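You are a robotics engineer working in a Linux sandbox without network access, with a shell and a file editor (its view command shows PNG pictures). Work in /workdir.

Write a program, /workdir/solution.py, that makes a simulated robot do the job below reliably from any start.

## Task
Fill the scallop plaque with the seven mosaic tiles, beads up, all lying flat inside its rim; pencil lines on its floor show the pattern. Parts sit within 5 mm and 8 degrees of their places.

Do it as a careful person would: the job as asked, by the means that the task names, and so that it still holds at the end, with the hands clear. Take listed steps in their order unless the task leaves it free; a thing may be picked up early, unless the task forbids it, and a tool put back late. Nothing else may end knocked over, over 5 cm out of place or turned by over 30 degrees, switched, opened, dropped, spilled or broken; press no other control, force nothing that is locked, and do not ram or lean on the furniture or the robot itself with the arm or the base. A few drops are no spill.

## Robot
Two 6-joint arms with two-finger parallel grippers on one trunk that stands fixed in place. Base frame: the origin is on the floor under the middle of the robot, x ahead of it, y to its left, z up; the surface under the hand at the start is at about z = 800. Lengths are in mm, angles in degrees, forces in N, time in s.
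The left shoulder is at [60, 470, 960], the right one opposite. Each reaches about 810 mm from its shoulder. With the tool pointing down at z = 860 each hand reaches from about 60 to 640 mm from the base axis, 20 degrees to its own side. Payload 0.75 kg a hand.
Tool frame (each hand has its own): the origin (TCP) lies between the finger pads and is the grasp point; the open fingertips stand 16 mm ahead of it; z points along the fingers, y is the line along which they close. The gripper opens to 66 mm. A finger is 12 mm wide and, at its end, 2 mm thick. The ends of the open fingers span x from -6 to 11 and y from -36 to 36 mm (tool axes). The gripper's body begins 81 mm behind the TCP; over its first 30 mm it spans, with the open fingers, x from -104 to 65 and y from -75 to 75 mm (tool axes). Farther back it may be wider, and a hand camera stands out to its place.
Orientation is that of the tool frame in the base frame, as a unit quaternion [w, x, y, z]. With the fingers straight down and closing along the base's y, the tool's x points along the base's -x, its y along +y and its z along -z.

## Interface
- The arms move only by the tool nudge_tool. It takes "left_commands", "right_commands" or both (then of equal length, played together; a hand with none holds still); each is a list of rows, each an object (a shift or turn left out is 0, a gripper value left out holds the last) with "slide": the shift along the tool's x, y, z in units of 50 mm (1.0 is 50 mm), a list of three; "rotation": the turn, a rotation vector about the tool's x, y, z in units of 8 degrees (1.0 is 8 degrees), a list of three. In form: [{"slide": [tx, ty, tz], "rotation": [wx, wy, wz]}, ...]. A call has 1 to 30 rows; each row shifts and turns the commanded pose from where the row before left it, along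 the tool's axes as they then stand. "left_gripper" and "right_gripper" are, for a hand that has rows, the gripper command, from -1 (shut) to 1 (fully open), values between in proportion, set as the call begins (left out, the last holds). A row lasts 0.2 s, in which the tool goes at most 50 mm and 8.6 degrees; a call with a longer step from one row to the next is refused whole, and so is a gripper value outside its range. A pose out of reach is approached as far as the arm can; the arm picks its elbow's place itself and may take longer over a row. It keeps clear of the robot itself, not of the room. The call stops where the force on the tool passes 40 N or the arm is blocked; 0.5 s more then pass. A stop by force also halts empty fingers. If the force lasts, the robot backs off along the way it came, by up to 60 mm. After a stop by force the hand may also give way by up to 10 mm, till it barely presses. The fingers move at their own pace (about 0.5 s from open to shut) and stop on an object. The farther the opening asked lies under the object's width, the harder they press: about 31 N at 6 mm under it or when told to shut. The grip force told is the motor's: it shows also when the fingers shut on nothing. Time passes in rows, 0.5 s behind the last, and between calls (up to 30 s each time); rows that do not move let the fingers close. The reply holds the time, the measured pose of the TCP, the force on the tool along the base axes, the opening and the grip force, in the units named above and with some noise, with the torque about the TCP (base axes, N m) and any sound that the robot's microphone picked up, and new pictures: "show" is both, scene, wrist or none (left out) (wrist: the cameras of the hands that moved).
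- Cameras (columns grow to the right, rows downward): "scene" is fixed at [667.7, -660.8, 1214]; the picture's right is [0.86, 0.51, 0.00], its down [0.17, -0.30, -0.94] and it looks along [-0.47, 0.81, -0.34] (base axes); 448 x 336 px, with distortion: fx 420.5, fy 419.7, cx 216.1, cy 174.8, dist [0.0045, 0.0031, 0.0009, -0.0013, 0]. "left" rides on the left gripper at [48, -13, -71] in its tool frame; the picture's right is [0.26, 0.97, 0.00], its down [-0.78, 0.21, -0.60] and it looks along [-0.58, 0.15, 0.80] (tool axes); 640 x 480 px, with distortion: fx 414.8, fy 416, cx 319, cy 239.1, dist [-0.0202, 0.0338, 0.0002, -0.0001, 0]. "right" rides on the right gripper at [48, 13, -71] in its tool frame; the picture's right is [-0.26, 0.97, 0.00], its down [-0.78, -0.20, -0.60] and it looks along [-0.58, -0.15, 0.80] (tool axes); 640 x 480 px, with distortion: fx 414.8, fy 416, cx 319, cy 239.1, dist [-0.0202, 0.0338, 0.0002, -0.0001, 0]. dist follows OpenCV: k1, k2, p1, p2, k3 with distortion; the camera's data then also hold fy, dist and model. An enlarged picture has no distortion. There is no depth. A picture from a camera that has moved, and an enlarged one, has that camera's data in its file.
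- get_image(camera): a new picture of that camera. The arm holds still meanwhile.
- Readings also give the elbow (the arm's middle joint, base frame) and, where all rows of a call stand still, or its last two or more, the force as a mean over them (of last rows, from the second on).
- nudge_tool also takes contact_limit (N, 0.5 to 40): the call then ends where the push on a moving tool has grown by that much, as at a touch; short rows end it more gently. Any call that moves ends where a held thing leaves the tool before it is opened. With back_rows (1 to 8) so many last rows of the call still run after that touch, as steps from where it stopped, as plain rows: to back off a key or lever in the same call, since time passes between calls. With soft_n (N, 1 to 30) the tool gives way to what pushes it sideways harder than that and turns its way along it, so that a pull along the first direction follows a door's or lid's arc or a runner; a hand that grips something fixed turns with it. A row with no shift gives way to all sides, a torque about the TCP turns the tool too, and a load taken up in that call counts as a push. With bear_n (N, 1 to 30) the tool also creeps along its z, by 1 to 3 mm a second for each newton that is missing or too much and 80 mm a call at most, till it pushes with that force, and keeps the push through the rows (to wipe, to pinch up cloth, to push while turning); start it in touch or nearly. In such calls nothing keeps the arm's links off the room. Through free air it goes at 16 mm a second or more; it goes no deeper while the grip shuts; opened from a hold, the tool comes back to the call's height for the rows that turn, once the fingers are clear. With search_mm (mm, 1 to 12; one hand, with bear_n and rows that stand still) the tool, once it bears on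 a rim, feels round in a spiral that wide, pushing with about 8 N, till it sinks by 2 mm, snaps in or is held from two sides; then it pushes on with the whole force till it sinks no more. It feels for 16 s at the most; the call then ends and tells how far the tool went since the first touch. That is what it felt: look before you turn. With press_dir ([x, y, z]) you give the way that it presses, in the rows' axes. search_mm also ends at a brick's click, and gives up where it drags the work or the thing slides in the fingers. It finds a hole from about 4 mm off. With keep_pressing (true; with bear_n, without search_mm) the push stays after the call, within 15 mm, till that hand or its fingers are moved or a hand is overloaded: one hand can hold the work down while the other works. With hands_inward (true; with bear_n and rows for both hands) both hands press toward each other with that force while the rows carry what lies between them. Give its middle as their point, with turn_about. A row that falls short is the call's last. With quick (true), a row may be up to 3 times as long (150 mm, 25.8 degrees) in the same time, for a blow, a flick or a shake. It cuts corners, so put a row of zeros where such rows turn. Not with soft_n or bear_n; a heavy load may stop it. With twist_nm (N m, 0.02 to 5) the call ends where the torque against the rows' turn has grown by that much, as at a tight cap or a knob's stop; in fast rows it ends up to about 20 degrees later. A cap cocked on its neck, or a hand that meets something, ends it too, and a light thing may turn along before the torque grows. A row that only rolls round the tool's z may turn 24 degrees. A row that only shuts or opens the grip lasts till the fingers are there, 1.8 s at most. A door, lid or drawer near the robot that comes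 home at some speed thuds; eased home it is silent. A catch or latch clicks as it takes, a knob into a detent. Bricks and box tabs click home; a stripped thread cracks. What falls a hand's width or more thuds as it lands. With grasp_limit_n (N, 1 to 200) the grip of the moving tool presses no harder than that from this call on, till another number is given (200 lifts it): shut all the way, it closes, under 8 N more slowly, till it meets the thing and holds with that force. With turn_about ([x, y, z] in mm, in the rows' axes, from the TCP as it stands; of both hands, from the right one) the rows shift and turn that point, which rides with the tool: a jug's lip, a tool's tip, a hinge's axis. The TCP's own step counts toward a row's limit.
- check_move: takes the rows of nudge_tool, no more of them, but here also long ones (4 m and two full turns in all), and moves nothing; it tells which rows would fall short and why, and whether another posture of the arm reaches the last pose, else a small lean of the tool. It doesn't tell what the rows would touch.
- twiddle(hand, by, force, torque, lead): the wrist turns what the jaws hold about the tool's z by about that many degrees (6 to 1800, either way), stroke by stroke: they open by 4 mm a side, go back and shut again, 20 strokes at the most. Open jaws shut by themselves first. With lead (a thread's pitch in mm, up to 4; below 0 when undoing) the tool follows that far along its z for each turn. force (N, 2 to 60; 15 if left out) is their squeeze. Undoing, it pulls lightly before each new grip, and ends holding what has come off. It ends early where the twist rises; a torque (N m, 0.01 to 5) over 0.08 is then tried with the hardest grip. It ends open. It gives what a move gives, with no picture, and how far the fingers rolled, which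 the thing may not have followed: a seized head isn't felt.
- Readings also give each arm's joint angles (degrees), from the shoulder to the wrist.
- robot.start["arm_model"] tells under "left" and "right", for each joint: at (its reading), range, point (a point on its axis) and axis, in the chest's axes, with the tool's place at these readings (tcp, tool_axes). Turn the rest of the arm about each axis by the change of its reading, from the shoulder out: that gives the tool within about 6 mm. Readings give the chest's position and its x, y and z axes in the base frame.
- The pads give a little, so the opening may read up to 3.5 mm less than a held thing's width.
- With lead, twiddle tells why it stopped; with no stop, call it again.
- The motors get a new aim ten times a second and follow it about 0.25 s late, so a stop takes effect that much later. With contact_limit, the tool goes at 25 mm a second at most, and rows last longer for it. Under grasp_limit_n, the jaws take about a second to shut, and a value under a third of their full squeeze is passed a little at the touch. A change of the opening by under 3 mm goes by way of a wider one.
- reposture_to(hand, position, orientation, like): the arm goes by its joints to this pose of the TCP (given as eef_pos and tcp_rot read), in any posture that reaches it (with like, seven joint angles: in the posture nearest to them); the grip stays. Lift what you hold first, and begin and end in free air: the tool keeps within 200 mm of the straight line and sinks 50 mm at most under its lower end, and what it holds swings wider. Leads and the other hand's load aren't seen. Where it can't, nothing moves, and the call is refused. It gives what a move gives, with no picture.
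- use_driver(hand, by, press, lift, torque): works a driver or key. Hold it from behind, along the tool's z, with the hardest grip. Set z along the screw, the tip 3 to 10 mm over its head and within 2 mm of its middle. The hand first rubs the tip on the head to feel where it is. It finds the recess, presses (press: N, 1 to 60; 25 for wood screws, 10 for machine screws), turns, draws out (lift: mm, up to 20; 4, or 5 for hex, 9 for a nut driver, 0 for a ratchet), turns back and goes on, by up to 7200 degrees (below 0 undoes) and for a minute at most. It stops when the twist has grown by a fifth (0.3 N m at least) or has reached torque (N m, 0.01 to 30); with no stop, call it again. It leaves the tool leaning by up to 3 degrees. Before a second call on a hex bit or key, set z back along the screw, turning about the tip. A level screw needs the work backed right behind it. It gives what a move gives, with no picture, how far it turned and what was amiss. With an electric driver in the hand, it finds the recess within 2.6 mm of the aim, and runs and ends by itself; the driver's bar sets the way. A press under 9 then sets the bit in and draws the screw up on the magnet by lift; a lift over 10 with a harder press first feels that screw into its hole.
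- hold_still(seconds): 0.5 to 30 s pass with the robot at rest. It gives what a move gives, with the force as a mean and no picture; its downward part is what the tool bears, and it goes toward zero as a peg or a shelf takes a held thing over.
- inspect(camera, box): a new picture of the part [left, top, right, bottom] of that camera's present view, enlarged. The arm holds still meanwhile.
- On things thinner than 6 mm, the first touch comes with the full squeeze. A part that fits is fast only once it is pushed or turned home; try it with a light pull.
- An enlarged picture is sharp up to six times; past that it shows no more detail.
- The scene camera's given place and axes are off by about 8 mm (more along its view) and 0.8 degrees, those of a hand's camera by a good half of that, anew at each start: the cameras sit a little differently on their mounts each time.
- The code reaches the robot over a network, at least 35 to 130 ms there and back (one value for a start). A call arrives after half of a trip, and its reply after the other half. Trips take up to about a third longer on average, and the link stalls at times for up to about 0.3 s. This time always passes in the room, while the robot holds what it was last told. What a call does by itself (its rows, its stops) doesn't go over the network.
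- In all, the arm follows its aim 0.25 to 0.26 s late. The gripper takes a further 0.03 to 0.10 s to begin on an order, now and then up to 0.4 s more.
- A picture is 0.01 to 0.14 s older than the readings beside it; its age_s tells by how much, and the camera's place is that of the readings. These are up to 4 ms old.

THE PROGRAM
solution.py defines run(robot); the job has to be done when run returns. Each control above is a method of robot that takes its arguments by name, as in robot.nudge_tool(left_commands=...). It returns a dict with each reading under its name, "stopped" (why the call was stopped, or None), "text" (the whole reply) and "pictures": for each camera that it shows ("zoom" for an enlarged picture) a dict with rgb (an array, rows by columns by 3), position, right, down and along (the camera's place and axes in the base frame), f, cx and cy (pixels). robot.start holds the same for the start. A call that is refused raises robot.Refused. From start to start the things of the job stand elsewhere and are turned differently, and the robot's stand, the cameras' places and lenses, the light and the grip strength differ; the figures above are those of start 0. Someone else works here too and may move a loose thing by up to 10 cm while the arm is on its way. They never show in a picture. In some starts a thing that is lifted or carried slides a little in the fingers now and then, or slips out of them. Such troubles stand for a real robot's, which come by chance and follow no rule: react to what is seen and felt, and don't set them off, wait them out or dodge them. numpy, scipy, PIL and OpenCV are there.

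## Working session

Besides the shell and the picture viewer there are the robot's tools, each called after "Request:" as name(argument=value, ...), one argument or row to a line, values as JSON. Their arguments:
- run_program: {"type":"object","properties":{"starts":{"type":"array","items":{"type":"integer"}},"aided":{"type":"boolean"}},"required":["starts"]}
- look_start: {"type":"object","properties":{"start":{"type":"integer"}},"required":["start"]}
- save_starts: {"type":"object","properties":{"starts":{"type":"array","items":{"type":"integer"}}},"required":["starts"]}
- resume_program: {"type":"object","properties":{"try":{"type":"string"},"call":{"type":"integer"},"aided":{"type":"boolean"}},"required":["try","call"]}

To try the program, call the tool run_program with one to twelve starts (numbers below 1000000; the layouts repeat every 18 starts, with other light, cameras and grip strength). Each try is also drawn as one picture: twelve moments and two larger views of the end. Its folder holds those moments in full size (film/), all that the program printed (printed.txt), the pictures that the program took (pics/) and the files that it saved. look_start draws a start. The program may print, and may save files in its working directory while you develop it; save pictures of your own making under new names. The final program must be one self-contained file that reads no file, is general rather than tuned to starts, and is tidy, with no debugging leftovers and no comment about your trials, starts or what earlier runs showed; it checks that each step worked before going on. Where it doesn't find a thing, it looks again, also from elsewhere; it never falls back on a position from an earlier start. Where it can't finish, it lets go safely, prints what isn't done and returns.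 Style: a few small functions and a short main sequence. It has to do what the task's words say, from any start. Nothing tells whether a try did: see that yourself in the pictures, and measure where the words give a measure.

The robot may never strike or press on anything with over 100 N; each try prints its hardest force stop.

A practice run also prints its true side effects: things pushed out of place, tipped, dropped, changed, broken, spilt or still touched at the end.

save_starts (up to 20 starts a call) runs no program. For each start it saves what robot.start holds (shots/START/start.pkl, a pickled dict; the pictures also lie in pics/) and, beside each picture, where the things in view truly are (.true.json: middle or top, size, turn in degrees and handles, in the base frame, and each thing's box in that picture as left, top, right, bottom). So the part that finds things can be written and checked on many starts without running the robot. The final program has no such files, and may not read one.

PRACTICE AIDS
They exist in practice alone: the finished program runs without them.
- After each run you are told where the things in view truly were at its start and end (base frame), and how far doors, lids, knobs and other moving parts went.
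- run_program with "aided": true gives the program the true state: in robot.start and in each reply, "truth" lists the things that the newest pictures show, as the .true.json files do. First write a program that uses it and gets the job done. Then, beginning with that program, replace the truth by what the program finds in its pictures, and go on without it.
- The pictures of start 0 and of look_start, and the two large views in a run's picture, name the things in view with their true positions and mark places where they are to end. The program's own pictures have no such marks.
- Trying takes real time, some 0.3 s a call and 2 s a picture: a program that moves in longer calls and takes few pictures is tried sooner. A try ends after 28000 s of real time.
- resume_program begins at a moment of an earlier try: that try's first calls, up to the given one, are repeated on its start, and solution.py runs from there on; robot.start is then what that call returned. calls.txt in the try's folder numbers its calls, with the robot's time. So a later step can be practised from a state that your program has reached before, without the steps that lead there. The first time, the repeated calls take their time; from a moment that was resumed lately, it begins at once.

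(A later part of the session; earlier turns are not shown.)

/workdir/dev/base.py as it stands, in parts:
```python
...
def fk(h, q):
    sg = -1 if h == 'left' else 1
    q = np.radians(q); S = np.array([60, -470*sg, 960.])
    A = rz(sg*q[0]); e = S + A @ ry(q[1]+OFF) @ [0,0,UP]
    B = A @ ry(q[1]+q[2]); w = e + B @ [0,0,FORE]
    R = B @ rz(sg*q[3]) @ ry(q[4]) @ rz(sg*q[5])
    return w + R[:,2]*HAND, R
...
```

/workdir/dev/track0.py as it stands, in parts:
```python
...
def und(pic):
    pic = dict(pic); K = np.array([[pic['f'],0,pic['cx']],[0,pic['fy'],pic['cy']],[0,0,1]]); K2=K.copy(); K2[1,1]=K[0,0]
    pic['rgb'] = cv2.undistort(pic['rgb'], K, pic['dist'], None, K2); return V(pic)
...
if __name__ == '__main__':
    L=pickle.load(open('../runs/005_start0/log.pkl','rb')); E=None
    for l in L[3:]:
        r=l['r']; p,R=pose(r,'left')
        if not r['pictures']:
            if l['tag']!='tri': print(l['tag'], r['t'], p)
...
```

```bash
cd /workdir; cat runs/008_start2/printed.txt | head -40
```

```text
away right t 2.8 cmd [ 250. -300. 1020.] err [-0.2  4.2  0.6] rot [0.57 0.   0.23] F [5.5, 4.9, 2.4] gap 66.0 None
above left t 5.3 cmd [400. 150. 880.] err [ 1.2 -0.5 -0.1] rot [ 0.27  0.19 -0.04] F [1.2, -1.0, 3.6] gap 66.0 None
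[-0.08  0.19 -0.22 -0.18 -0.12 -0.11] [0.21 2.44 0.67 0.17 0.37 0.36]
4 1 18.1/30.8 0.8/0.2 0.4/0.3 0.4/0.2 0.9/0.3 0.5/0.5 0.4/1.0 0.5/0.9 yaw 0.1
4 1 1.8/2.5 1.1/1.9 0.8/1.7 0.7/2.5 1.1/2.2 0.9/2.1 0.8/1.8 0.8/1.4 yaw 0.1
4 1 4.8/-3.8 2.6/-0.3 1.5/0.2 1.9/0.2 1.8/0.2 1.7/0.1 1.7/0.0 0.7/0.0 yaw -0.0
4 6 4.6/-1.5 1.4/1.3 1.3/1.1 1.0/1.0 1.0/1.0 1.0/0.8 1.0/0.6 1.1/0.4 yaw 0.0
4 6 4.3/5.5 0.9/-0.1 0.1/-2.1 0.3/-1.2 0.4/-1.1 0.5/-1.1 0.5/-1.0 0.7/-1.0 yaw 0.0
4 6 3.8/-3.7 0.8/0.4 0.3/0.3 0.1/-0.1 0.8/0.0 0.7/0.0 0.6/-0.1 0.5/-0.1 yaw 0.2
7 2 3.9/-0.3 1.4/0.4 1.3/-0.6 1.2/-0.7 1.1/-0.8 1.1/-0.7 0.9/-0.3 0.9/0.8 yaw 0.2
7 2 4.0/-0.1 3.1/0.3 2.9/0.2 2.8/0.1 2.7/-0.1 2.3/0.2 2.2/0.1 2.0/0.7 yaw 0.1
7 2 0.9/3.0 1.5/2.0 1.6/1.6 1.6/0.9 1.5/0.7 1.4/0.6 1.0/0.9 0.9/0.7 yaw 0.1
2.5 10 2.9/2.1 2.0/0.2 1.3/-0.0 1.1/0.1 1.0/0.1 0.9/0.1 1.0/0.1 0.9/0.1 yaw 0.1
2.5 10 4.1/1.4 1.1/0.4 0.9/1.7 0.7/0.6 0.8/0.2 0.9/-0.0 0.8/0.4 0.7/-0.3 yaw 0.0
2.5 10 6.0/-0.1 1.2/0.7 1.8/-2.4 1.4/-2.0 1.2/-1.8 0.6/-1.1 0.4/-0.8 0.6/-0.9 yaw -0.1
[-0.07  0.22 -0.2  -0.1   0.22 -0.17] [0.21 2.52 0.46 0.17 0.29 0.26] 176.49321675300598
above left t 181.5 cmd [500.   0. 880.] err [-1.1  3.  -3.9] rot [0.76 0.7  0.06] F [2.1, -2.2, 3.5] gap 66.0 None
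[-0.05  0.33  0.07 -0.19  0.23 -0.06] [0.18 2.93 0.31 0.25 0.08 0.26]
4 1 18.7/48.9 4.1/3.8 1.8/3.2 2.0/-4.0 0.3/1.7 0.8/1.7 1.4/0.3 1.4/4.6 yaw 0.1
4 1 5.4/-1.4 3.6/2.7 3.2/1.8 2.5/-0.4 2.8/-0.7 2.8/2.6 3.0/0.6 2.6/0.2 yaw 0.1
4 1 1.7/0.3 0.7/0.3 0.6/0.3 0.6/0.2 0.6/0.1 0.6/0.2 0.5/0.2 0.5/0.2 yaw -0.1
4 6 5.5/7.4 1.7/-1.2 1.7/-1.3 1.6/-1.1 1.6/-0.9 1.5/-1.0 1.4/-0.8 1.2/-0.7 yaw 0.0
4 6 1.9/-1.1 0.8/-0.5 0.5/-1.5 0.4/-1.8 0.4/-1.6 0.5/-1.5 0.5/-1.3 1.3/1.6 yaw -0.2
4 6 5.2/-4.8 2.8/1.9 1.4/0.8 1.6/-0.4 2.5/4.8 0.7/1.2 1.2/-0.4 0.8/1.8 yaw -0.0
7 2 4.9/2.3 1.4/0.9 0.8/0.4 0.6/0.2 0.5/0.4 1.3/-1.5 0.7/-2.0 2.1/4.4 yaw -0.1
7 2 8.4/-6.2 1.7/-2.1 1.2/-1.6 2.4/0.8 2.1/-1.4 1.2/-0.5 0.9/-0.4 0.8/-0.6 yaw -0.1
7 2 4.1/-0.9 0.9/-0.7 0.9/-0.2 3.0/-4.5 3.9/-4.7 2.4/-0.2 2.2/-0.1 1.8/0.3 yaw 0.2
2.5 10 6.4/2.7 1.7/-0.7 2.1/-0.6 1.9/-0.1 1.7/-0.4 1.5/-0.8 1.6/-1.1 1.7/-1.2 yaw 0.1
2.5 10 3.6/-3.3 1.1/-0.7 0.8/-0.7 0.6/-0.6 1.0/-0.6 0.5/-1.1 1.4/-1.4 1.5/-2.2 yaw -0.0
2.5 10 4.7/-1.3 0.9/0.6 0.9/-0.4 1.3/-0.9 2.2/-3.4 3.0/-5.4 3.2/-5.8 3.6/-6.2 yaw -0.2
[-0.11  0.26  0.66  0.02  0.23 -0.17] [ 0.1   2.73  0.8   0.05 -0.27  0.06] 342.106636762619
```

```bash
cd /workdir/dev; cat >> base.py <<'E'
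def jac(h,q):
    p,R=fk(h,q); J=[]
    for j in range(6):
        d=np.zeros(6); d[j]=1e-3; P,Q=fk(h,q+d); J.append(np.r_[(P-p), Rot.from_matrix(Q@R.T).as_rotvec(degrees=True)]/1e-3)
    return np.array(J).T
E
python3 - <<'E'
from base import *
L=[l for l in pickle.load(open('../runs/008_start2/log.pkl','rb')) if 'u' in l]
U=np.array([l['u'] for l in L]); Q=np.array([l['q'] for l in L]); QR=np.array([np.delete(l['r']['left_joint angles'],2) for l in L])
W=np.array([np.r_[l['r']['left_contact_force'],l['r']['left_wrist_torque']] for l in L])
T=np.array([(jac('left',q)*np.array([1e-3]*3+[np.pi/180]*3)[:,None]*180/np.pi).T@w for q,w in zip(Q,W)])
print((Q-QR).mean(0),(Q-QR).std(0))
im=np.full((1200,1500,3),255,np.uint8)
for j in range(6):
    oy=j*200+100; sc=[150,40,70,110,110,110][j]; D=(Q-U)[:,j]-[0,1.4,.3,0,0,0][j]; dq=np.r_[0,np.diff(Q[:,j])]
    cv2.line(im,(0,oy),(1500,oy),(200,200,200))
    P=np.c_[10+np.arange(len(D))*7.2, oy-D*sc].astype(np.int32); cv2.polylines(im,[P],False,(150,150,150))
    for p,d in zip(P,dq): cv2.circle(im,tuple(p),3 if abs(d)>.2 else 1,(0,0,255) if d>0 else (255,0,0),-1)
    P=np.c_[10+np.arange(len(D))*7.2, oy-T[:,j]/T[:,j].std()*D.std()*sc].astype(np.int32); cv2.polylines(im,[P],False,(0,170,0))
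    cv2.putText(im,'q%d bar .5'%(j+1),(20,oy-70),0,.6,(0,0,0)); cv2.line(im,(5,oy),(5,oy-sc//2),(0,0,0),2)
cv2.imwrite('v.png',im)
for sl in (slice(6,102),slice(108,204)):
    D=(Q-U)[sl]; A=np.c_[W[sl],np.ones(len(D))]
    c=np.linalg.lstsq(A,D,rcond=None)[0]; print(c.T, (D-A@c).std(0), D.std(0), sep='\n')
E
```

```text
[ 0.   -0.15  0.16 -0.01 -0.06  0.05] [0.03 0.05 0.1  0.06 0.09 0.07]
[[-0.03 -0.04  0.03 -0.07 -0.16  0.18 -0.01]
 [ 0.1  -0.02 -0.21 -0.33 -0.32  0.01  1.16]
 [-0.09 -0.01 -0.13  1.14  0.95 -0.4   0.11]
 [-0.02 -0.01 -0.02  0.45 -0.29 -0.65 -0.03]
 [ 0.04  0.02  0.06 -0.53 -0.39  0.63  0.2 ]
 [-0.01 -0.01  0.04 -0.49  0.44  2.14 -0.04]]
[0.09 0.17 0.2  0.08 0.19 0.19]
[0.1  0.59 0.34 0.09 0.21 0.21]
[[-0.05 -0.05 -0.02  0.38 -0.25  0.15 -0.06]
 [ 0.02 -0.08 -0.3  -0.7   0.27 -2.66  1.33]
 [ 0.06  0.09 -0.02  0.87  1.06  3.39  0.52]
 [ 0.03  0.03 -0.   -0.9   0.76 -0.91  0.08]
 [-0.02 -0.02 -0.04  0.4  -0.46 -2.36  0.02]
 [-0.08 -0.07 -0.03  1.69 -1.53  2.27 -0.13]]
[0.11 0.26 0.38 0.17 0.26 0.27]
[0.12 0.76 0.45 0.18 0.27 0.3 ]
```

View /workdir/dev/v.png

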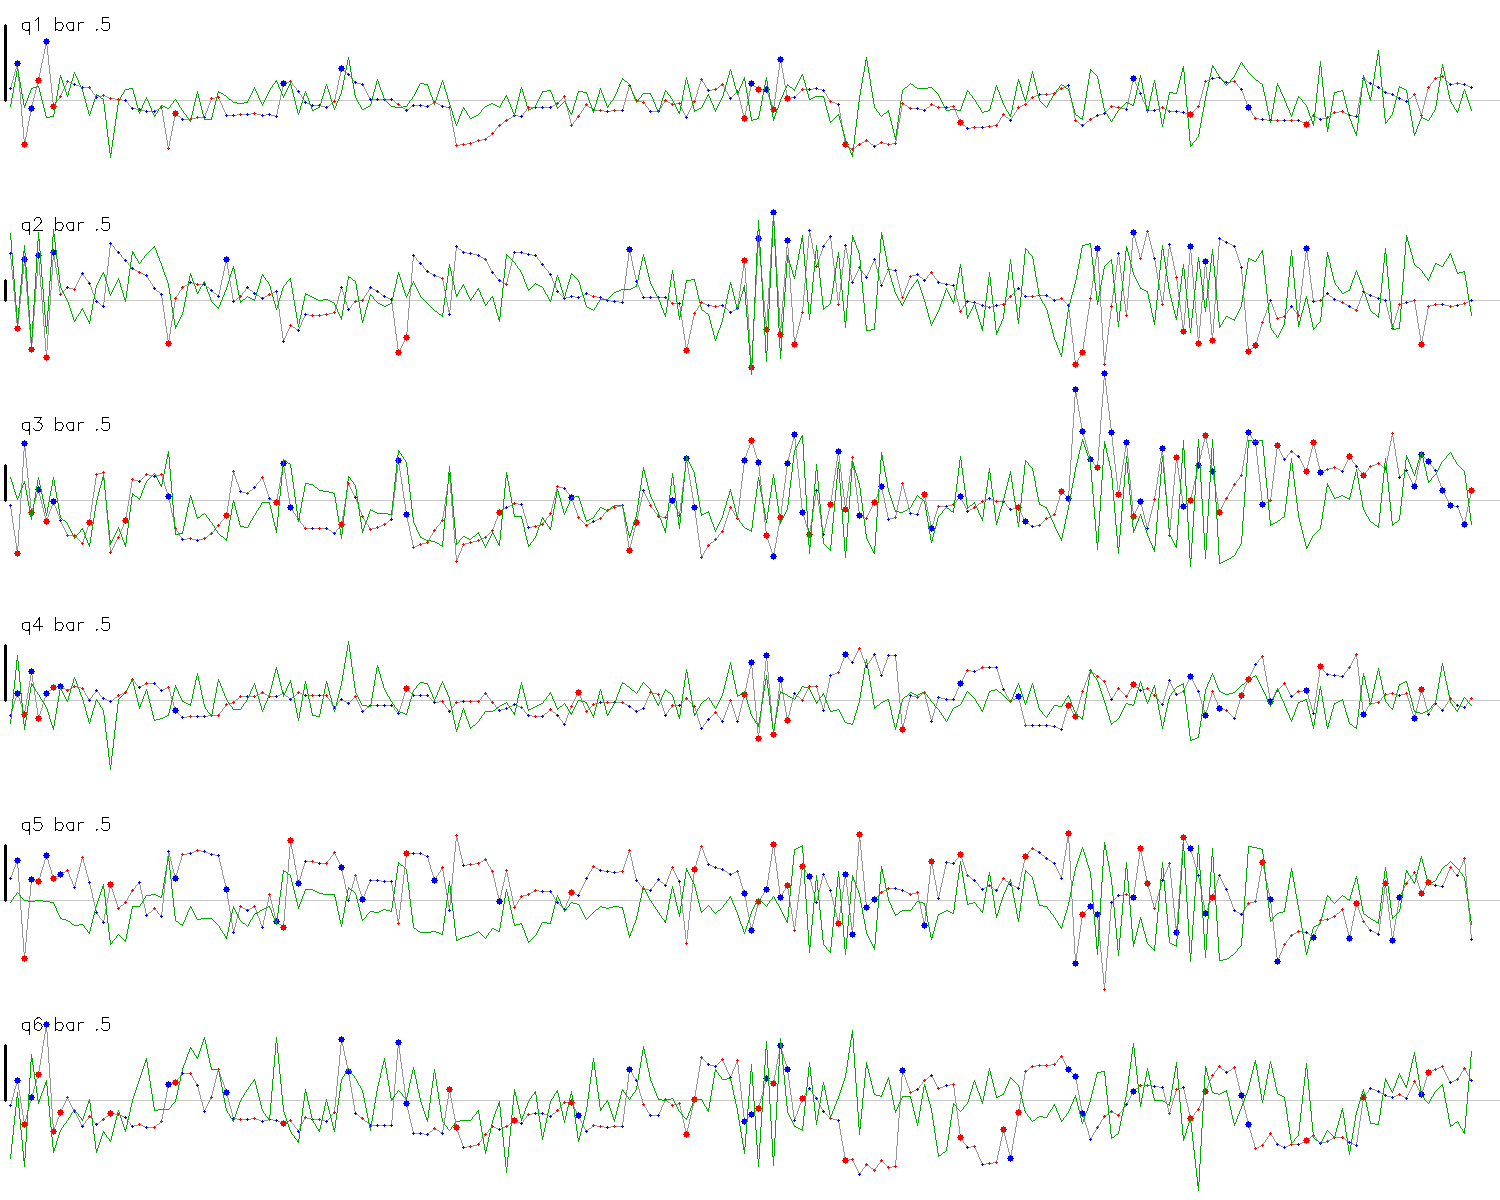

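```bash
cd /workdir/dev; python3 - <<'E'
from track0 import *
a=und(pickle.load(open('../runs/003_start0/log.pkl','rb'))[4]['r']['pictures']['left']).rgb
b=und(pickle.load(open('../runs/005_start0/log.pkl','rb'))[3]['r']['pictures']['left']).rgb
g=lambda im:(255*(im/255.)**.5).astype(np.uint8)
def crop(im,x,y):
    c=cv2.resize(g(im[y-15:y+65,x-50:x+50]),None,fx=5,fy=5,interpolation=cv2.INTER_CUBIC); cv2.putText(c,'%d,%d'%(x-50,y-15),(3,15),0,.5,(255,0,0)); return c
top=np.hstack([crop(a,170,113),crop(a,465,183),crop(b,280,138)]); bot=np.hstack([crop(b,375,160),cv2.resize(g(a),(500,400)),cv2.resize(g(b),(500,400))])
cv2.imwrite('v.png',np.vstack([top,bot])[...,::-1])
E
```

```text
(no output)
```

View /workdir/dev/v.png

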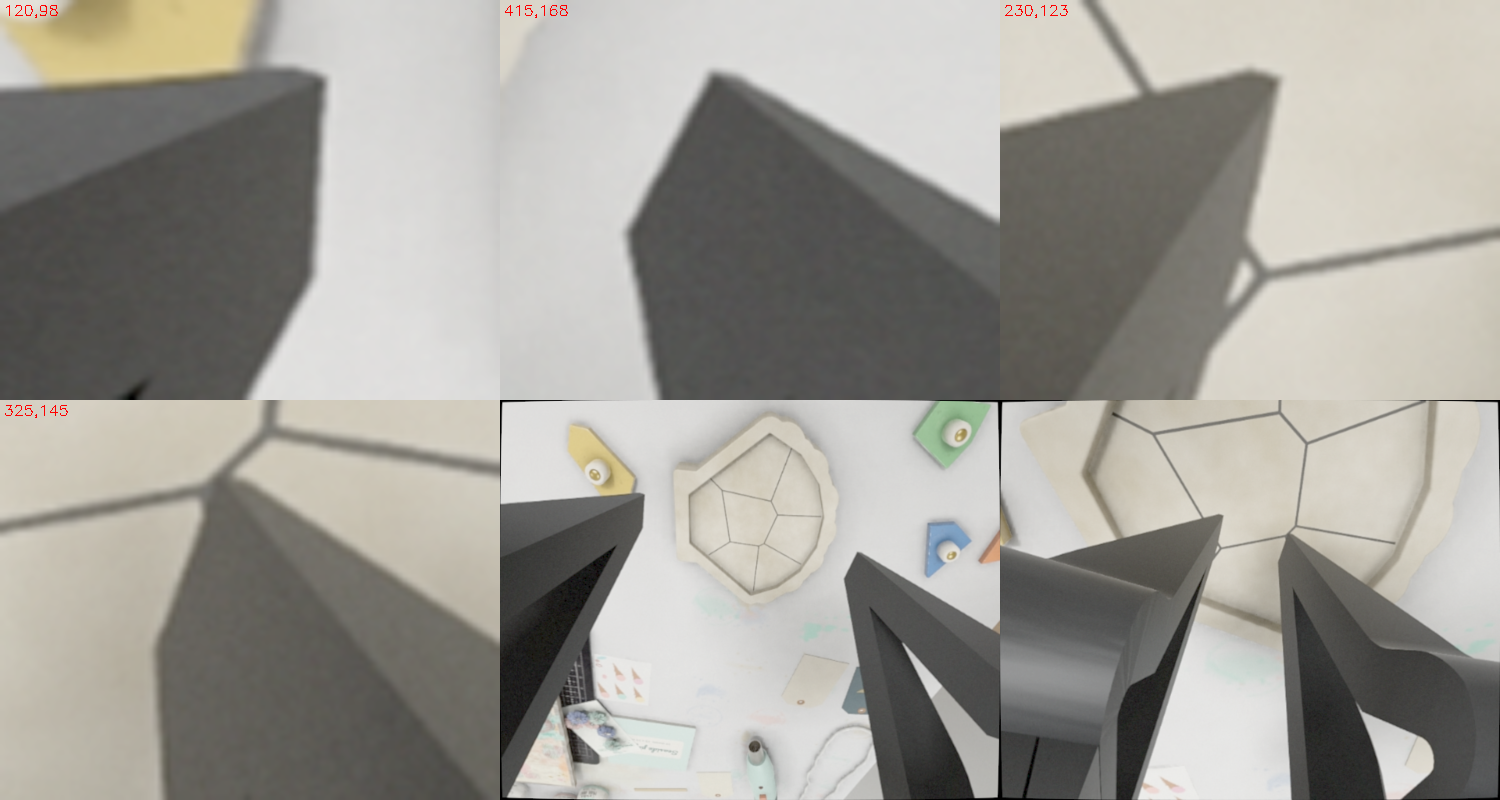

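```bash
cd /workdir; ls; ls dev runs; cat dev/base.py; cat dev/cells.py; cat dev/track0.py
```

```text
dev
pics
runs
shots
solution.py
start0
dev:
ba.py
ba_plaque.py
ba_tiles.py
ba_tiles2.py
base.py
cells.py
m0.png
m1.png
m2.png
m3.png
m4.png
m5.png
mg.py
mont.py
plaque_ba.pkl
rim_stack.npy
scale.py
tiles_ba.pkl
track0.py
v.png
v2.png

runs:
002_start1
003_start0
004_start14
005_start0
006_start0
007_start0
008_start2
import pickle, time
import numpy as np, cv2
from scipy.spatial.transform import Rotation as Rot
np.set_printoptions(precision=2, suppress=True, linewidth=200)
DOWN = np.diag([-1., 1., -1.])
def Rz(a): return Rot.from_euler('z', a, degrees=True).as_matrix()
def rv(v): return Rot.from_rotvec(v, degrees=True).as_matrix()
def pose(r, h):
    q = r[h+'_tcp_rot']
    return np.array(r[h+'_eef_pos'], float), Rot.from_quat([q[1], q[2], q[3], q[0]]).as_matrix()
def rows_between(p0, R0, p1, R1, step=30., turn=7.):
    w = Rot.from_matrix(R0.T @ R1).as_rotvec(degrees=True)
    n = int(max(1, np.ceil(np.linalg.norm(p1-p0)/step), np.ceil(np.linalg.norm(w)/turn)))
    rows = []; R = R0
    for i in range(n):
        rows.append({'slide': list(map(float, R.T @ (p1-p0)/n/50)), 'rotation': list(map(float, w/n/8))})
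        R = R @ rv(w/n)
    return rows
LOG = []
class Arm:
    def __init__(s, robot, h):
        s.robot, s.h = robot, h
        s.r = robot.start
        s.p, s.R = pose(s.r, h)
    def go(s, p, R, tag='', step=30., still=0, **kw):
        p = np.array(p, float)
        rows = rows_between(s.p, s.R, p, R, step) + [{}]*still
        if 'grip' in kw: kw[s.h+'_gripper'] = kw.pop('grip')
        while rows:
            part, rows = rows[:30], rows[30:]
            k = dict(kw)
            if rows: k.pop('show', None)
            s.r = s.robot.nudge_tool(**{s.h+'_commands': part}, **k)
        s.p, s.R = p, R
        q, Q = pose(s.r, s.h)
        print(tag, s.h, 't', s.r['t'], 'cmd', p, 'err', q-p, 'rot', Rot.from_matrix(Q @ R.T).as_rotvec(degrees=True), 'F', s.r[s.h+'_contact_force'], 'gap', s.r[s.h+'_finger_gap'], s.r['stopped'])
        LOG.append(dict(tag=tag, h=s.h, cmd=(p, R), r=s.r))
        return s.r
def save():
    pickle.dump(LOG, open('log.pkl', 'wb'))
def truth(r, key):
    return [t for t in r['truth'] if key in t['name']][0]
UP, OFF, FORE, HAND = 305.94, np.radians(11.31), 300., 200.
def ry(a): c, s = np.cos(a), np.sin(a); return np.array([[c,0,s],[0,1,0],[-s,0,c]])
def rz(a): c, s = np.cos(a), np.sin(a); return np.array([[c,-s,0],[s,c,0],[0,0,1]])
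def fk(h, q):
    sg = -1 if h == 'left' else 1
    q = np.radians(q); S = np.array([60, -470*sg, 960.])
    A = rz(sg*q[0]); e = S + A @ ry(q[1]+OFF) @ [0,0,UP]
    B = A @ ry(q[1]+q[2]); w = e + B @ [0,0,FORE]
    R = B @ rz(sg*q[3]) @ ry(q[4]) @ rz(sg*q[5])
    return w + R[:,2]*HAND, R
def ik(h, p, R):
    sg = -1 if h == 'left' else 1
    w = p - R[:,2]*HAND - [60, -470*sg, 960.]
    az = np.arctan2(w[1], w[0]); r = np.hypot(w[0], w[1]); d = np.linalg.norm(w)
    c = (d*d-UP*UP-FORE*FORE)/(2*UP*FORE)
    if abs(c) > 1: return None
    b = np.arccos(c); a = np.arctan2(r, w[2]) - np.arctan2(FORE*np.sin(b), UP+FORE*c)
    M = (rz(az) @ ry(a+b)).T @ R
    q5 = np.arctan2(M[1,2], M[0,2]); q6 = np.arccos(np.clip(M[2,2],-1,1)); q7 = np.arctan2(M[2,1], -M[2,0])
    return np.degrees([sg*az, a-OFF, b+OFF, sg*q5, q6, sg*q7])
LO = np.array([-175,-104,14,-175,-105,-175]); HI = np.array([175,70,178,175,126,175])
def feasible(h, p, R, m=3):
    q = ik(h, p, R)
    return q is not None and (q > LO+m).all() and (q < HI-m).all()
def jac(h,q):
    p,R=fk(h,q); J=[]
    for j in range(6):
        d=np.zeros(6); d[j]=1e-3; P,Q=fk(h,q+d); J.append(np.r_[(P-p), Rot.from_matrix(Q@R.T).as_rotvec(degrees=True)]/1e-3)
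    return np.array(J).T
from ba import *
from ba_tiles import N as N0, I as I0, O as O0
I0 = (I0 + I0[[1,0,9,8,7,6,5,4,3,2]]*[-1,1])/2
def clip(P, a, b, g):
    d = (b-a)/np.linalg.norm(b-a); n = np.array([-d[1], d[0]]); s = (P-a) @ n - g; out = []
    for i in range(len(P)):
        j = (i+1) % len(P)
        if s[i] >= 0: out.append(P[i])
        if s[i]*s[j] < 0: out.append(P[i]+(P[j]-P[i])*s[i]/(s[i]-s[j]))
    return np.array(out)
order = ['yellow', 'blue', 'orange', 'green', 'purple', 'teal']
def cells(s=1, g=1, g2=2):
    N, I = N0*s, I0*s; out = {}
    box = np.array([[-200,-200],[200,-200],[200,200],[-200,200.]])
    for i in range(10): box = clip(box, I[i], I[(i+1)%10], g2)
    P = box
    for i, k in enumerate(order):
        j = (i+1) % 6
        out[k] = clip(clip(clip(box, N[j], N[i], g), N[i], N[i+6], g), N[j+6], N[j], g)
        P = clip(P, N[i], N[j], g)
    out['pink'] = P
    return out
SZ = dict(yellow=(77,40), teal=(56,70), pink=(51,54), blue=(58,51), purple=(59,51), green=(53,52), orange=(58,48))
if __name__ == '__main__':
    f = lambda x: np.concatenate([np.ptp(P, axis=0)-SZ[k] for k, P in cells(*x).items()])
    r = least_squares(f, [1, 1, 2]); print(r.x.round(4).tolist(), r.fun)
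    for s in (.96, .98, 1, 1.02, 1.04):
        r = least_squares(lambda x: f([s, *x]), [1, 2]); print(s, r.x, np.abs(r.fun).max(), r.fun.std())
    for k, P in cells(1, 1.2, 2).items(): print(k, np.linalg.norm(P-np.roll(P,-1,0), axis=1))
from cells import *
S_ = 1.002/1.05
N, I, O = N0*S_, I0*S_, O0*S_
LINES = [(i,(i+1)%6) for i in range(6)] + [(i,i+6) for i in range(6)]
S = np.array([(np.r_[N[a], 16.3], np.r_[N[b], 16.3]) for a, b in LINES] + [(np.r_[I[i], 22.5], np.r_[I[(i+1)%10], 22.5]) for i in range(10)])
ids = []; ts = []
for k, (a, b) in enumerate(S):
    l = np.linalg.norm(b-a); n = max(1, int(l/1.5)-1)
    for t in (np.linspace(2/l, 1-(2 if not 6<=k<12 else 5)/l, n) if n>1 else [.5]): ids.append(k); ts.append(t)
ids, ts = np.array(ids), np.array(ts); kind = np.where(ids < 12, 'line', 'step'); X = S[ids,0]+(S[ids,1]-S[ids,0])*ts[:,None]
def moved(v, x): D = rv(x[:3]); return D @ v.R, D @ v.p + x[3:]
def und(pic):
    pic = dict(pic); K = np.array([[pic['f'],0,pic['cx']],[0,pic['fy'],pic['cy']],[0,0,1]]); K2=K.copy(); K2[1,1]=K[0,0]
    pic['rgb'] = cv2.undistort(pic['rgb'], K, pic['dist'], None, K2); return V(pic)
def coarse(v):
    Lm = v.lab[...,0]; bh = cv2.morphologyEx(Lm, cv2.MORPH_BLACKHAT, np.ones((7,7)))
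    dt = cv2.distanceTransform((bh < 22).astype(np.uint8), cv2.DIST_L2, 5)
    def cost(x):
        u = v.proj(X[ids<12][::2], *moved(v, x)); return np.r_[map_coordinates(dt, [u[:,1], u[:,0]], order=1, mode='nearest'), x[:3]*2, x[3:]*.2]
    best = min((least_squares(cost, np.array([0,0,0,dx,dy,dz]), loss='cauchy', f_scale=4) for dx in (-14,-7,0,7,14) for dy in (-14,-7,0,7,14) for dz in (0,10.)), key=lambda r: r.cost)
    v.R, v.p = moved(v, best.x)
def fine(v):
    for rng in [14, 10, 6, 4, 3]:
        u, n, r = measure(v, S[ids,0], S[ids,1], ts, kind, rng)
        w = np.clip(r/np.where(ids<12,6,4), 0, 1)*np.where(ids<12,1,.3*(rng<8))
        res = least_squares(lambda x: ((v.proj(X, *moved(v, x))-u)*n).sum(1)*w, np.zeros(6), loss='cauchy', f_scale=max(.6, rng/5))
        v.R, v.p = moved(v, res.x)
    return np.median(np.abs(res.fun[w>.9]))
if __name__ == '__main__':
    L=pickle.load(open('../runs/005_start0/log.pkl','rb')); E=None
    for l in L[3:]:
        r=l['r']; p,R=pose(r,'left')
        if not r['pictures']:
            if l['tag']!='tri': print(l['tag'], r['t'], p)
            continue
        v=und(r['pictures']['left']); v.into(np.array([423,157,800.]),7); R0,p0=v.R.copy(),v.p.copy()
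        tip=R0.T@(Rz(-7)@(p+R[:,2]*20-[423,157,800])-p0)
        if E is None: coarse(v)
        else: v.R=R0@E[0]; v.p=p0+R0@E[1]
        e=fine(v); E=(R0.T@v.R,R0.T@(v.p-p0))
        print(l['tag'], r['t'], p, '%.2f'%e, 'tip err', Rz(7)@(v.p+v.R@tip-p0-R0@tip), 'rot', Rz(7)@Rot.from_matrix(v.R@R0.T).as_rotvec(degrees=True))
```

View /workdir/start0/pics/000_scene.png

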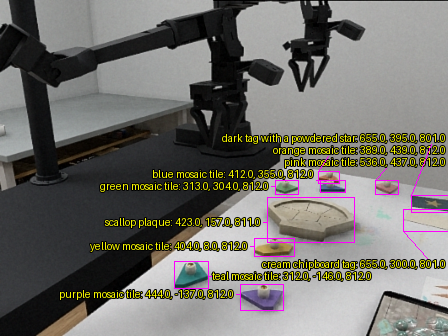

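View /workdir/start0/pics/000_right.png

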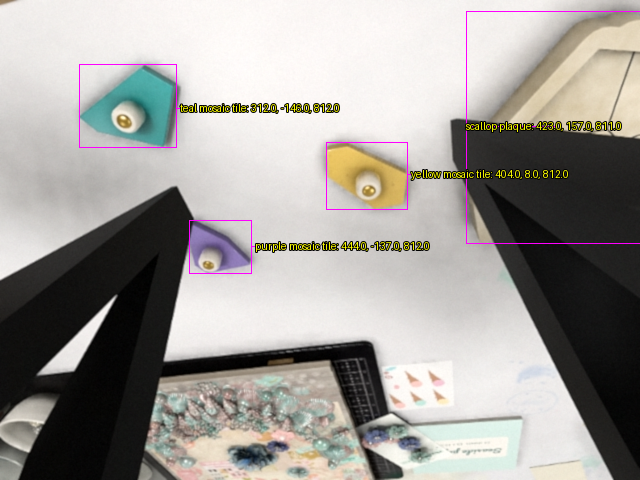

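View /workdir/start0/pics/000_left.png

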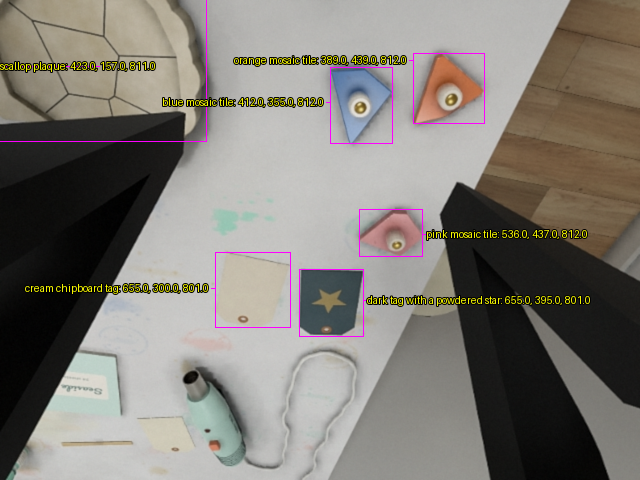

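```bash
cd /workdir; cat dev/ba.py; cat dev/ba_tiles.py | head -40; cat dev/mg.py; ls runs/005_start0 runs/005_start0/pics | head -70; cat shots/0/pics/000_right.true.json | head -60; python3 -c "
import pickle
s=pickle.load(open('shots/0/start.pkl','rb'))
for k,v in s.items():
    if k=='pictures':
        for c,p in v.items(): print(c,{a:(b if a!='rgb' else b.shape) for a,b in p.items()})
    elif k not in('text','arm_model'): print(k,v)
"
```

```text
from base import *
from scipy.optimize import least_squares
from scipy.ndimage import map_coordinates, gaussian_filter1d
import json
class V:
    def __init__(s, pic):
        s.rgb = pic['rgb']; s.f, s.cx, s.cy = pic['f'], pic['cx'], pic['cy']
        R = np.array([pic['right'], pic['down'], pic['along']]).T
        s.R = Rot.from_matrix(R).as_matrix(); s.p = np.array(pic['position'], float)
        s.lab = cv2.cvtColor(s.rgb.astype(np.float32)/255, cv2.COLOR_RGB2Lab)
    def proj(s, X, R=None, p=None):
        R = s.R if R is None else R; p = s.p if p is None else p
        Y = (X-p) @ R
        return Y[..., :2]/Y[..., 2:]*s.f + [s.cx, s.cy]
    def back(s, uv, z):
        d = np.c_[(np.array(uv, float)-[s.cx, s.cy])/s.f, np.ones(len(uv))] @ s.R.T
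        return s.p + d*((z-s.p[2])/d[:, 2])[:, None]
    def into(s, c, yaw):
        s.p = Rz(yaw).T @ (s.p-c); s.R = Rz(yaw).T @ s.R
def measure(v, A, B, t, kind, rng, w=(1,1,1)):
    a, b = v.proj(A), v.proj(B); u = v.proj(A+(B-A)*t[:, None])
    d = (b-a); d /= np.linalg.norm(d, axis=1)[:, None]; n = np.c_[-d[:, 1], d[:, 0]]
    s = np.arange(-rng-4, rng+4.01, .5)
    P = u[:, None, None] + n[:, None, None]*s[None, :, None, None] + d[:, None, None]*np.arange(-2, 3)[None, None, :, None]
    prof = np.stack([map_coordinates(v.lab[..., c], [P[..., 1], P[..., 0]], order=1, mode='nearest').mean(2) for c in range(3)], -1)
    ridge = gaussian_filter1d(prof[..., 0], 2.4, axis=1, order=2)*8
    step = np.linalg.norm(gaussian_filter1d(prof*w, 2., axis=1, order=1), axis=2)*2
    sat = step**2/(step**2+1.5**2)
    first = np.exp(-.35*np.cumsum(sat[:, ::-1] if False else sat, 1)); first = np.c_[np.ones((len(u), 5)), first[:, :-5]]
    step = np.where((kind == 'top')[:, None], step*first**2, step)
    r = np.where((kind == 'line')[:, None], ridge, step)[:, 8:-8]; s = s[8:-8]
    k = np.clip(np.argmax(r*np.exp(-.5*(s/rng)**2), 1), 1, len(s)-2); i = np.arange(len(k))
    den = r[i, k-1]-2*r[i, k]+r[i, k+1]
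    off = s[k] + .25*np.clip((r[i, k-1]-r[i, k+1])/np.minimum(den, -1e-6), -2, 2)
    ok = (u[:, 0] > 6) & (u[:, 0] < 634) & (u[:, 1] > 6) & (u[:, 1] < 474) & (prof[..., 0].min(1) > 13) & (den < 0)
    return u+n*off[:, None], n, r[i, k]*ok
from ba import *
m, _, _ = pickle.load(open('plaque_ba.pkl', 'rb'))
N, I, O = m[:24].reshape(-1,2), m[24:44].reshape(-1,2), m[44:56].reshape(-1,2)
o = (I[0]+I[1])/2; d = I[5]+I[6]-2*o; a = np.arctan2(d[0], d[1]); Q = rz(a)[:2,:2]; s = 1.05
cen = (I.max(0)+I.min(0))/2
f = lambda P: (P-o) @ Q.T*s - [0, 68.6]
N, I, O = f(N), f(I), f(O)
def inter(a, b, c, d):
    t = np.linalg.solve(np.c_[b-a, c-d], c-a)[0]; return a+(b-a)*t
E = [inter(N[i], N[i+6], I[j], I[(j+1)%10]) for i, j in zip(range(6), [9,1,2,4,5,8])]
A,B,C,D,E_,F = N[:6]; a,b,c,d,e,f_ = E
cells = dict(yellow=[a,I[0],I[1],b,B,A], purple=[b,I[2],C,B], orange=[I[2],I[3],d,D,C], green=[d,I[5],e,E_,D], blue=[e,I[7],f_,F,E_], teal=[f_,I[9],a,A,F], pink=[A,B,C,D,E_,F])
if __name__ == '__main__':
    print(N, I, O, np.array(E), sep='\n')
    for k, P in cells.items(): print(k, np.ptp(P, axis=0))
    im = np.full((900, 1000, 3), 255, np.uint8); tp = lambda P: ((np.array(P)*[5,-5])+[500,450]).astype(np.int32)
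    cv2.polylines(im, [tp(I)], True, (0,0,0))
    for k, P in cells.items(): cv2.polylines(im, [tp(P)], True, (0,0,255)); cv2.putText(im, k, tuple(tp(np.mean(P,0))), 0, .6, (0,0,0))
    L = pickle.load(open('../runs/004_start14/log.pkl', 'rb'))
    T = {t['name'].split()[0]: t for l in L for t in l['r'].get('truth', [])}
    ims = []
    for k in cells:
        v = [V(l['r']['pictures']['zoom']) for l in L if l['tag'] == k+'_zoom'][0]
        v.into(np.r_[T[k]['centre'][:2], 800.], T[k]['yaw'])
        g = np.stack(np.meshgrid(np.arange(-60,60,1/3), np.arange(60,-60,-1/3)), -1)
        u = v.proj(np.concatenate([g, np.full(g.shape[:2]+(1,), 7.)], -1)).astype(np.float32)
        ims.append(cv2.remap(v.rgb, u[...,0], u[...,1], cv2.INTER_CUBIC)[..., ::-1])
    ims.append(cv2.resize(im, (360, 360), interpolation=cv2.INTER_AREA))
    cv2.imwrite('v.png', np.vstack([np.hstack(ims[:4]), np.hstack(ims[4:])]))
import sys,cv2,numpy as np
out,cols=sys.argv[1],int(sys.argv[2])
w=640
fs=sys.argv[3:]
if fs[0].isdigit(): w=int(fs[0]); fs=fs[1:]
ims=[]
for f in fs:
    im=cv2.imread(f); im=cv2.resize(im,(w,w*3//4),interpolation=cv2.INTER_AREA); cv2.putText(im,f.split('/')[-1][:-4],(5,w*3//4-8),0,0.6,(0,0,255),2); ims.append(im)
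while len(ims)%cols: ims.append(ims[0]*0)
cv2.imwrite(out,np.vstack([np.hstack(ims[i:i+cols]) for i in range(0,len(ims),cols)]))
runs/005_start0:
calls.txt
film
film.png
log.pkl
pics
printed.txt
solution.py

runs/005_start0/pics:
000_left.json
000_left.png
000_right.json
000_right.png
000_scene.json
000_scene.png
005_left.json
005_left.png
007_left.json
007_left.png
009_left.json
009_left.png
012_left.json
012_left.png
014_left.json
014_left.png
016_left.json
016_left.png
019_left.json
019_left.png
021_left.json
021_left.png
023_left.json
023_left.png
026_left.json
026_left.png
028_left.json
028_left.png
030_left.json
030_left.png
033_left.json
033_left.png
035_left.json
035_left.png
037_left.json
037_left.png
040_left.json
040_left.png
042_left.json
042_left.png
044_left.json
044_left.png
047_left.json
047_left.png
049_left.json
049_left.png
051_left.json
051_left.png
054_left.json
054_left.png
056_left.json
056_left.png
058_left.json
058_left.png
061_left.json
061_left.png
063_left.json
063_left.png
065_left.json
065_left.png
{"time_s": 0.0, "things": [{"name": "scallop plaque", "centre": [423.0, 157.0, 811.0], "size": [192.0, 157.0, 23.0], "yaw": 7.0, "tilt": 0, "foot_top_z": [800.0, 823.0], "box": [466, 11, 646, 243]}, {"name": "yellow mosaic tile", "centre": [404.0, 8.0, 812.0], "size": [77.0, 40.0, 24.0], "yaw": 39.0, "tilt": 0, "foot_top_z": [800.0, 824.0], "box": [326, 142, 407, 209]}, {"name": "teal mosaic tile", "centre": [312.0, -146.0, 812.0], "size": [56.0, 70.0, 24.0], "yaw": -21.0, "tilt": 0, "foot_top_z": [800.0, 824.0], "box": [79, 64, 176, 147]}, {"name": "pink mosaic tile", "centre": [536.0, 437.0, 812.0], "size": [51.0, 54.0, 24.0], "yaw": 65.0, "tilt": 0, "foot_top_z": [800.0, 824.0]}, {"name": "blue mosaic tile", "centre": [412.0, 355.0, 812.0], "size":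 [58.0, 51.0, 24.0], "yaw": -22.0, "tilt": 0, "foot_top_z": [800.0, 824.0]}, {"name": "purple mosaic tile", "centre": [444.0, -137.0, 812.0], "size": [59.0, 51.0, 24.0], "yaw": -1.0, "tilt": 0, "foot_top_z": [800.0, 824.0], "box": [189, 220, 251, 273]}, {"name": "green mosaic tile", "centre": [313.0, 304.0, 812.0], "size": [53.0, 52.0, 24.0], "yaw": 2.0, "tilt": 0, "foot_top_z": [800.0, 824.0]}, {"name": "orange mosaic tile", "centre": [389.0, 439.0, 812.0], "size": [58.0, 48.0, 24.0], "yaw": 1.0, "tilt": 0, "foot_top_z": [800.0, 824.0]}, {"name": "cream chipboard tag", "centre": [655.0, 300.0, 801.0], "size": [70.0, 110.0, 1.0], "yaw": -94.0, "tilt": 0, "foot_top_z": [800.0, 801.0]}, {"name": "dark tag with a powdered star", "centre": [655.0, 395.0, 801.0], "size": [70.0, 110.0, 1.0], "yaw": -81.0, "tilt": 0, "foot_top_z": [800.0, 801.0]}]}stopped None
t 0.0
left_eef_pos [350.1, 313.5, 1073.9]
left_tcp_rot [-0.004, 0.001, 1.0, 0.003]
left_contact_force [-0.1, 0.0, -0.8]
left_wrist_torque [-0.03, -0.02, 0.01]
left_finger_gap 66.1
left_grasp_force 0.1
left_joint angles [28.4, -5.2, 0.0, 93.4, -0.1, 92.5, 28.3]
left_elbow [88.1, 455.0, 1263.9]
right_eef_pos [289.6, 5.0, 1012.8]
right_tcp_rot [-0.003, -0.001, 1.0, -0.007]
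right_contact_force [0.8, 1.5, 0.4]
right_wrist_torque [-0.04, 0.01, -0.02]
right_finger_gap 66.1
right_grasp_force 0.1
right_joint angles [64.2, 39.4, 0.0, 39.4, 0.1, 102.2, 64.0]
right_elbow [163.1, -257.0, 1153.9]
chest position [-0.1, -0.1, 960.0]
chest axes [[1.0, -0.0002, 0.0], [0.0002, 1.0, 0.0], [0.0, 0.0, 1.0]]
scene {'position': array([ 667.7, -660.8, 1214. ]), 'right': array([0.8631, 0.505 , 0.    ]), 'down': array([ 0.1732, -0.296 , -0.9394]), 'along': array([-0.4744,  0.8108, -0.3429]), 'f': 420.5, 'cx': 216.1, 'cy': 174.8, 'fy': 419.7, 'dist': array([ 0.0045,  0.0031,  0.0009, -0.0013,  0.    ]), 'model': 'radial', 'age_s': 0.117, 'rgb': (336, 448, 3)}
right {'position': array([ 241.6,   18.7, 1083.8]), 'right': array([ 0.2535,  0.9672, -0.0157]), 'down': array([ 0.7802, -0.195 ,  0.5944]), 'along': array([ 0.5718, -0.1629, -0.804 ]), 'f': 414.8, 'cx': 319.0, 'cy': 239.1, 'fy': 416.0, 'dist': array([-0.0202,  0.0338,  0.0002, -0.0001,  0.    ]), 'model': 'radial', 'age_s': 0.13, 'rgb': (480, 640, 3)}
left {'position': array([ 302.6,  300.4, 1145.6]), 'right': array([-0.2544,  0.9671,  0.0091]), 'down': array([0.7807, 0.1997, 0.5921]), 'along': array([ 0.5708,  0.1577, -0.8058]), 'f': 414.8, 'cx': 319.0, 'cy': 239.1, 'fy': 416.0, 'dist': array([-0.0202,  0.0338,  0.0002, -0.0001,  0.    ]), 'model': 'radial', 'age_s': 0.131, 'rgb': (480, 640, 3)}
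```

```bash
cd /workdir; python3 dev/mg.py dev/v.png 2 runs/005_start0/pics/005_left.png runs/005_start0/pics/030_left.png runs/005_start0/pics/065_left.png runs/005_start0/pics/012_left.png; ls runs/004_start14/pics | grep png | tr '\n' ' '
```

```text
000_left.png 000_right.png 000_scene.png 003_left.png 005_zoom.png 007_left.png 008_zoom.png 010_left.png 011_zoom.png 014_left.png 015_zoom.png 017_left.png 018_zoom.png 021_left.png 022_zoom.png 024_left.png 025_zoom.png 027_left.png 029_zoom.png 031_left.png 032_zoom.png 034_left.png 035_zoom.png 038_left.png 039_zoom.png 041_left.png 042_zoom.png 045_left.png 046_zoom.png 048_left.png 049_zoom.png 051_left.png 053_zoom.png 055_left.png 056_zoom.png 058_left.png 060_zoom.png 062_left.png 063_zoom.png 066_left.png 067_zoom.png 069_left.png 070_zoom.png 072_left.png 074_zoom.png 076_left.png 077_zoom.png 080_left.png 081_zoom.png 083_left.png 084_zoom.png 086_left.png 088_zoom.png 090_left.png 091_zoom.png 093_left.png 095_zoom.png 097_left.png 098_zoom.png 101_left.png 102_zoom.png 106_right.png 107_zoom.png 109_right.png 110_zoom.png 113_right.png 114_zoom.png 116_right.png 118_zoom.png 120_right.png 121_zoom.png 123_right.png 124_zoom.png 127_right.png 128_zoom.png 130_right.png 131_zoom.png 134_right.png 135_zoom.png 137_right.png 138_zoom.png 140_right.png 141_zoom.png 144_right.png 145_zoom.png 147_right.png 148_zoom.png 151_right.png 152_zoom.png 
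```

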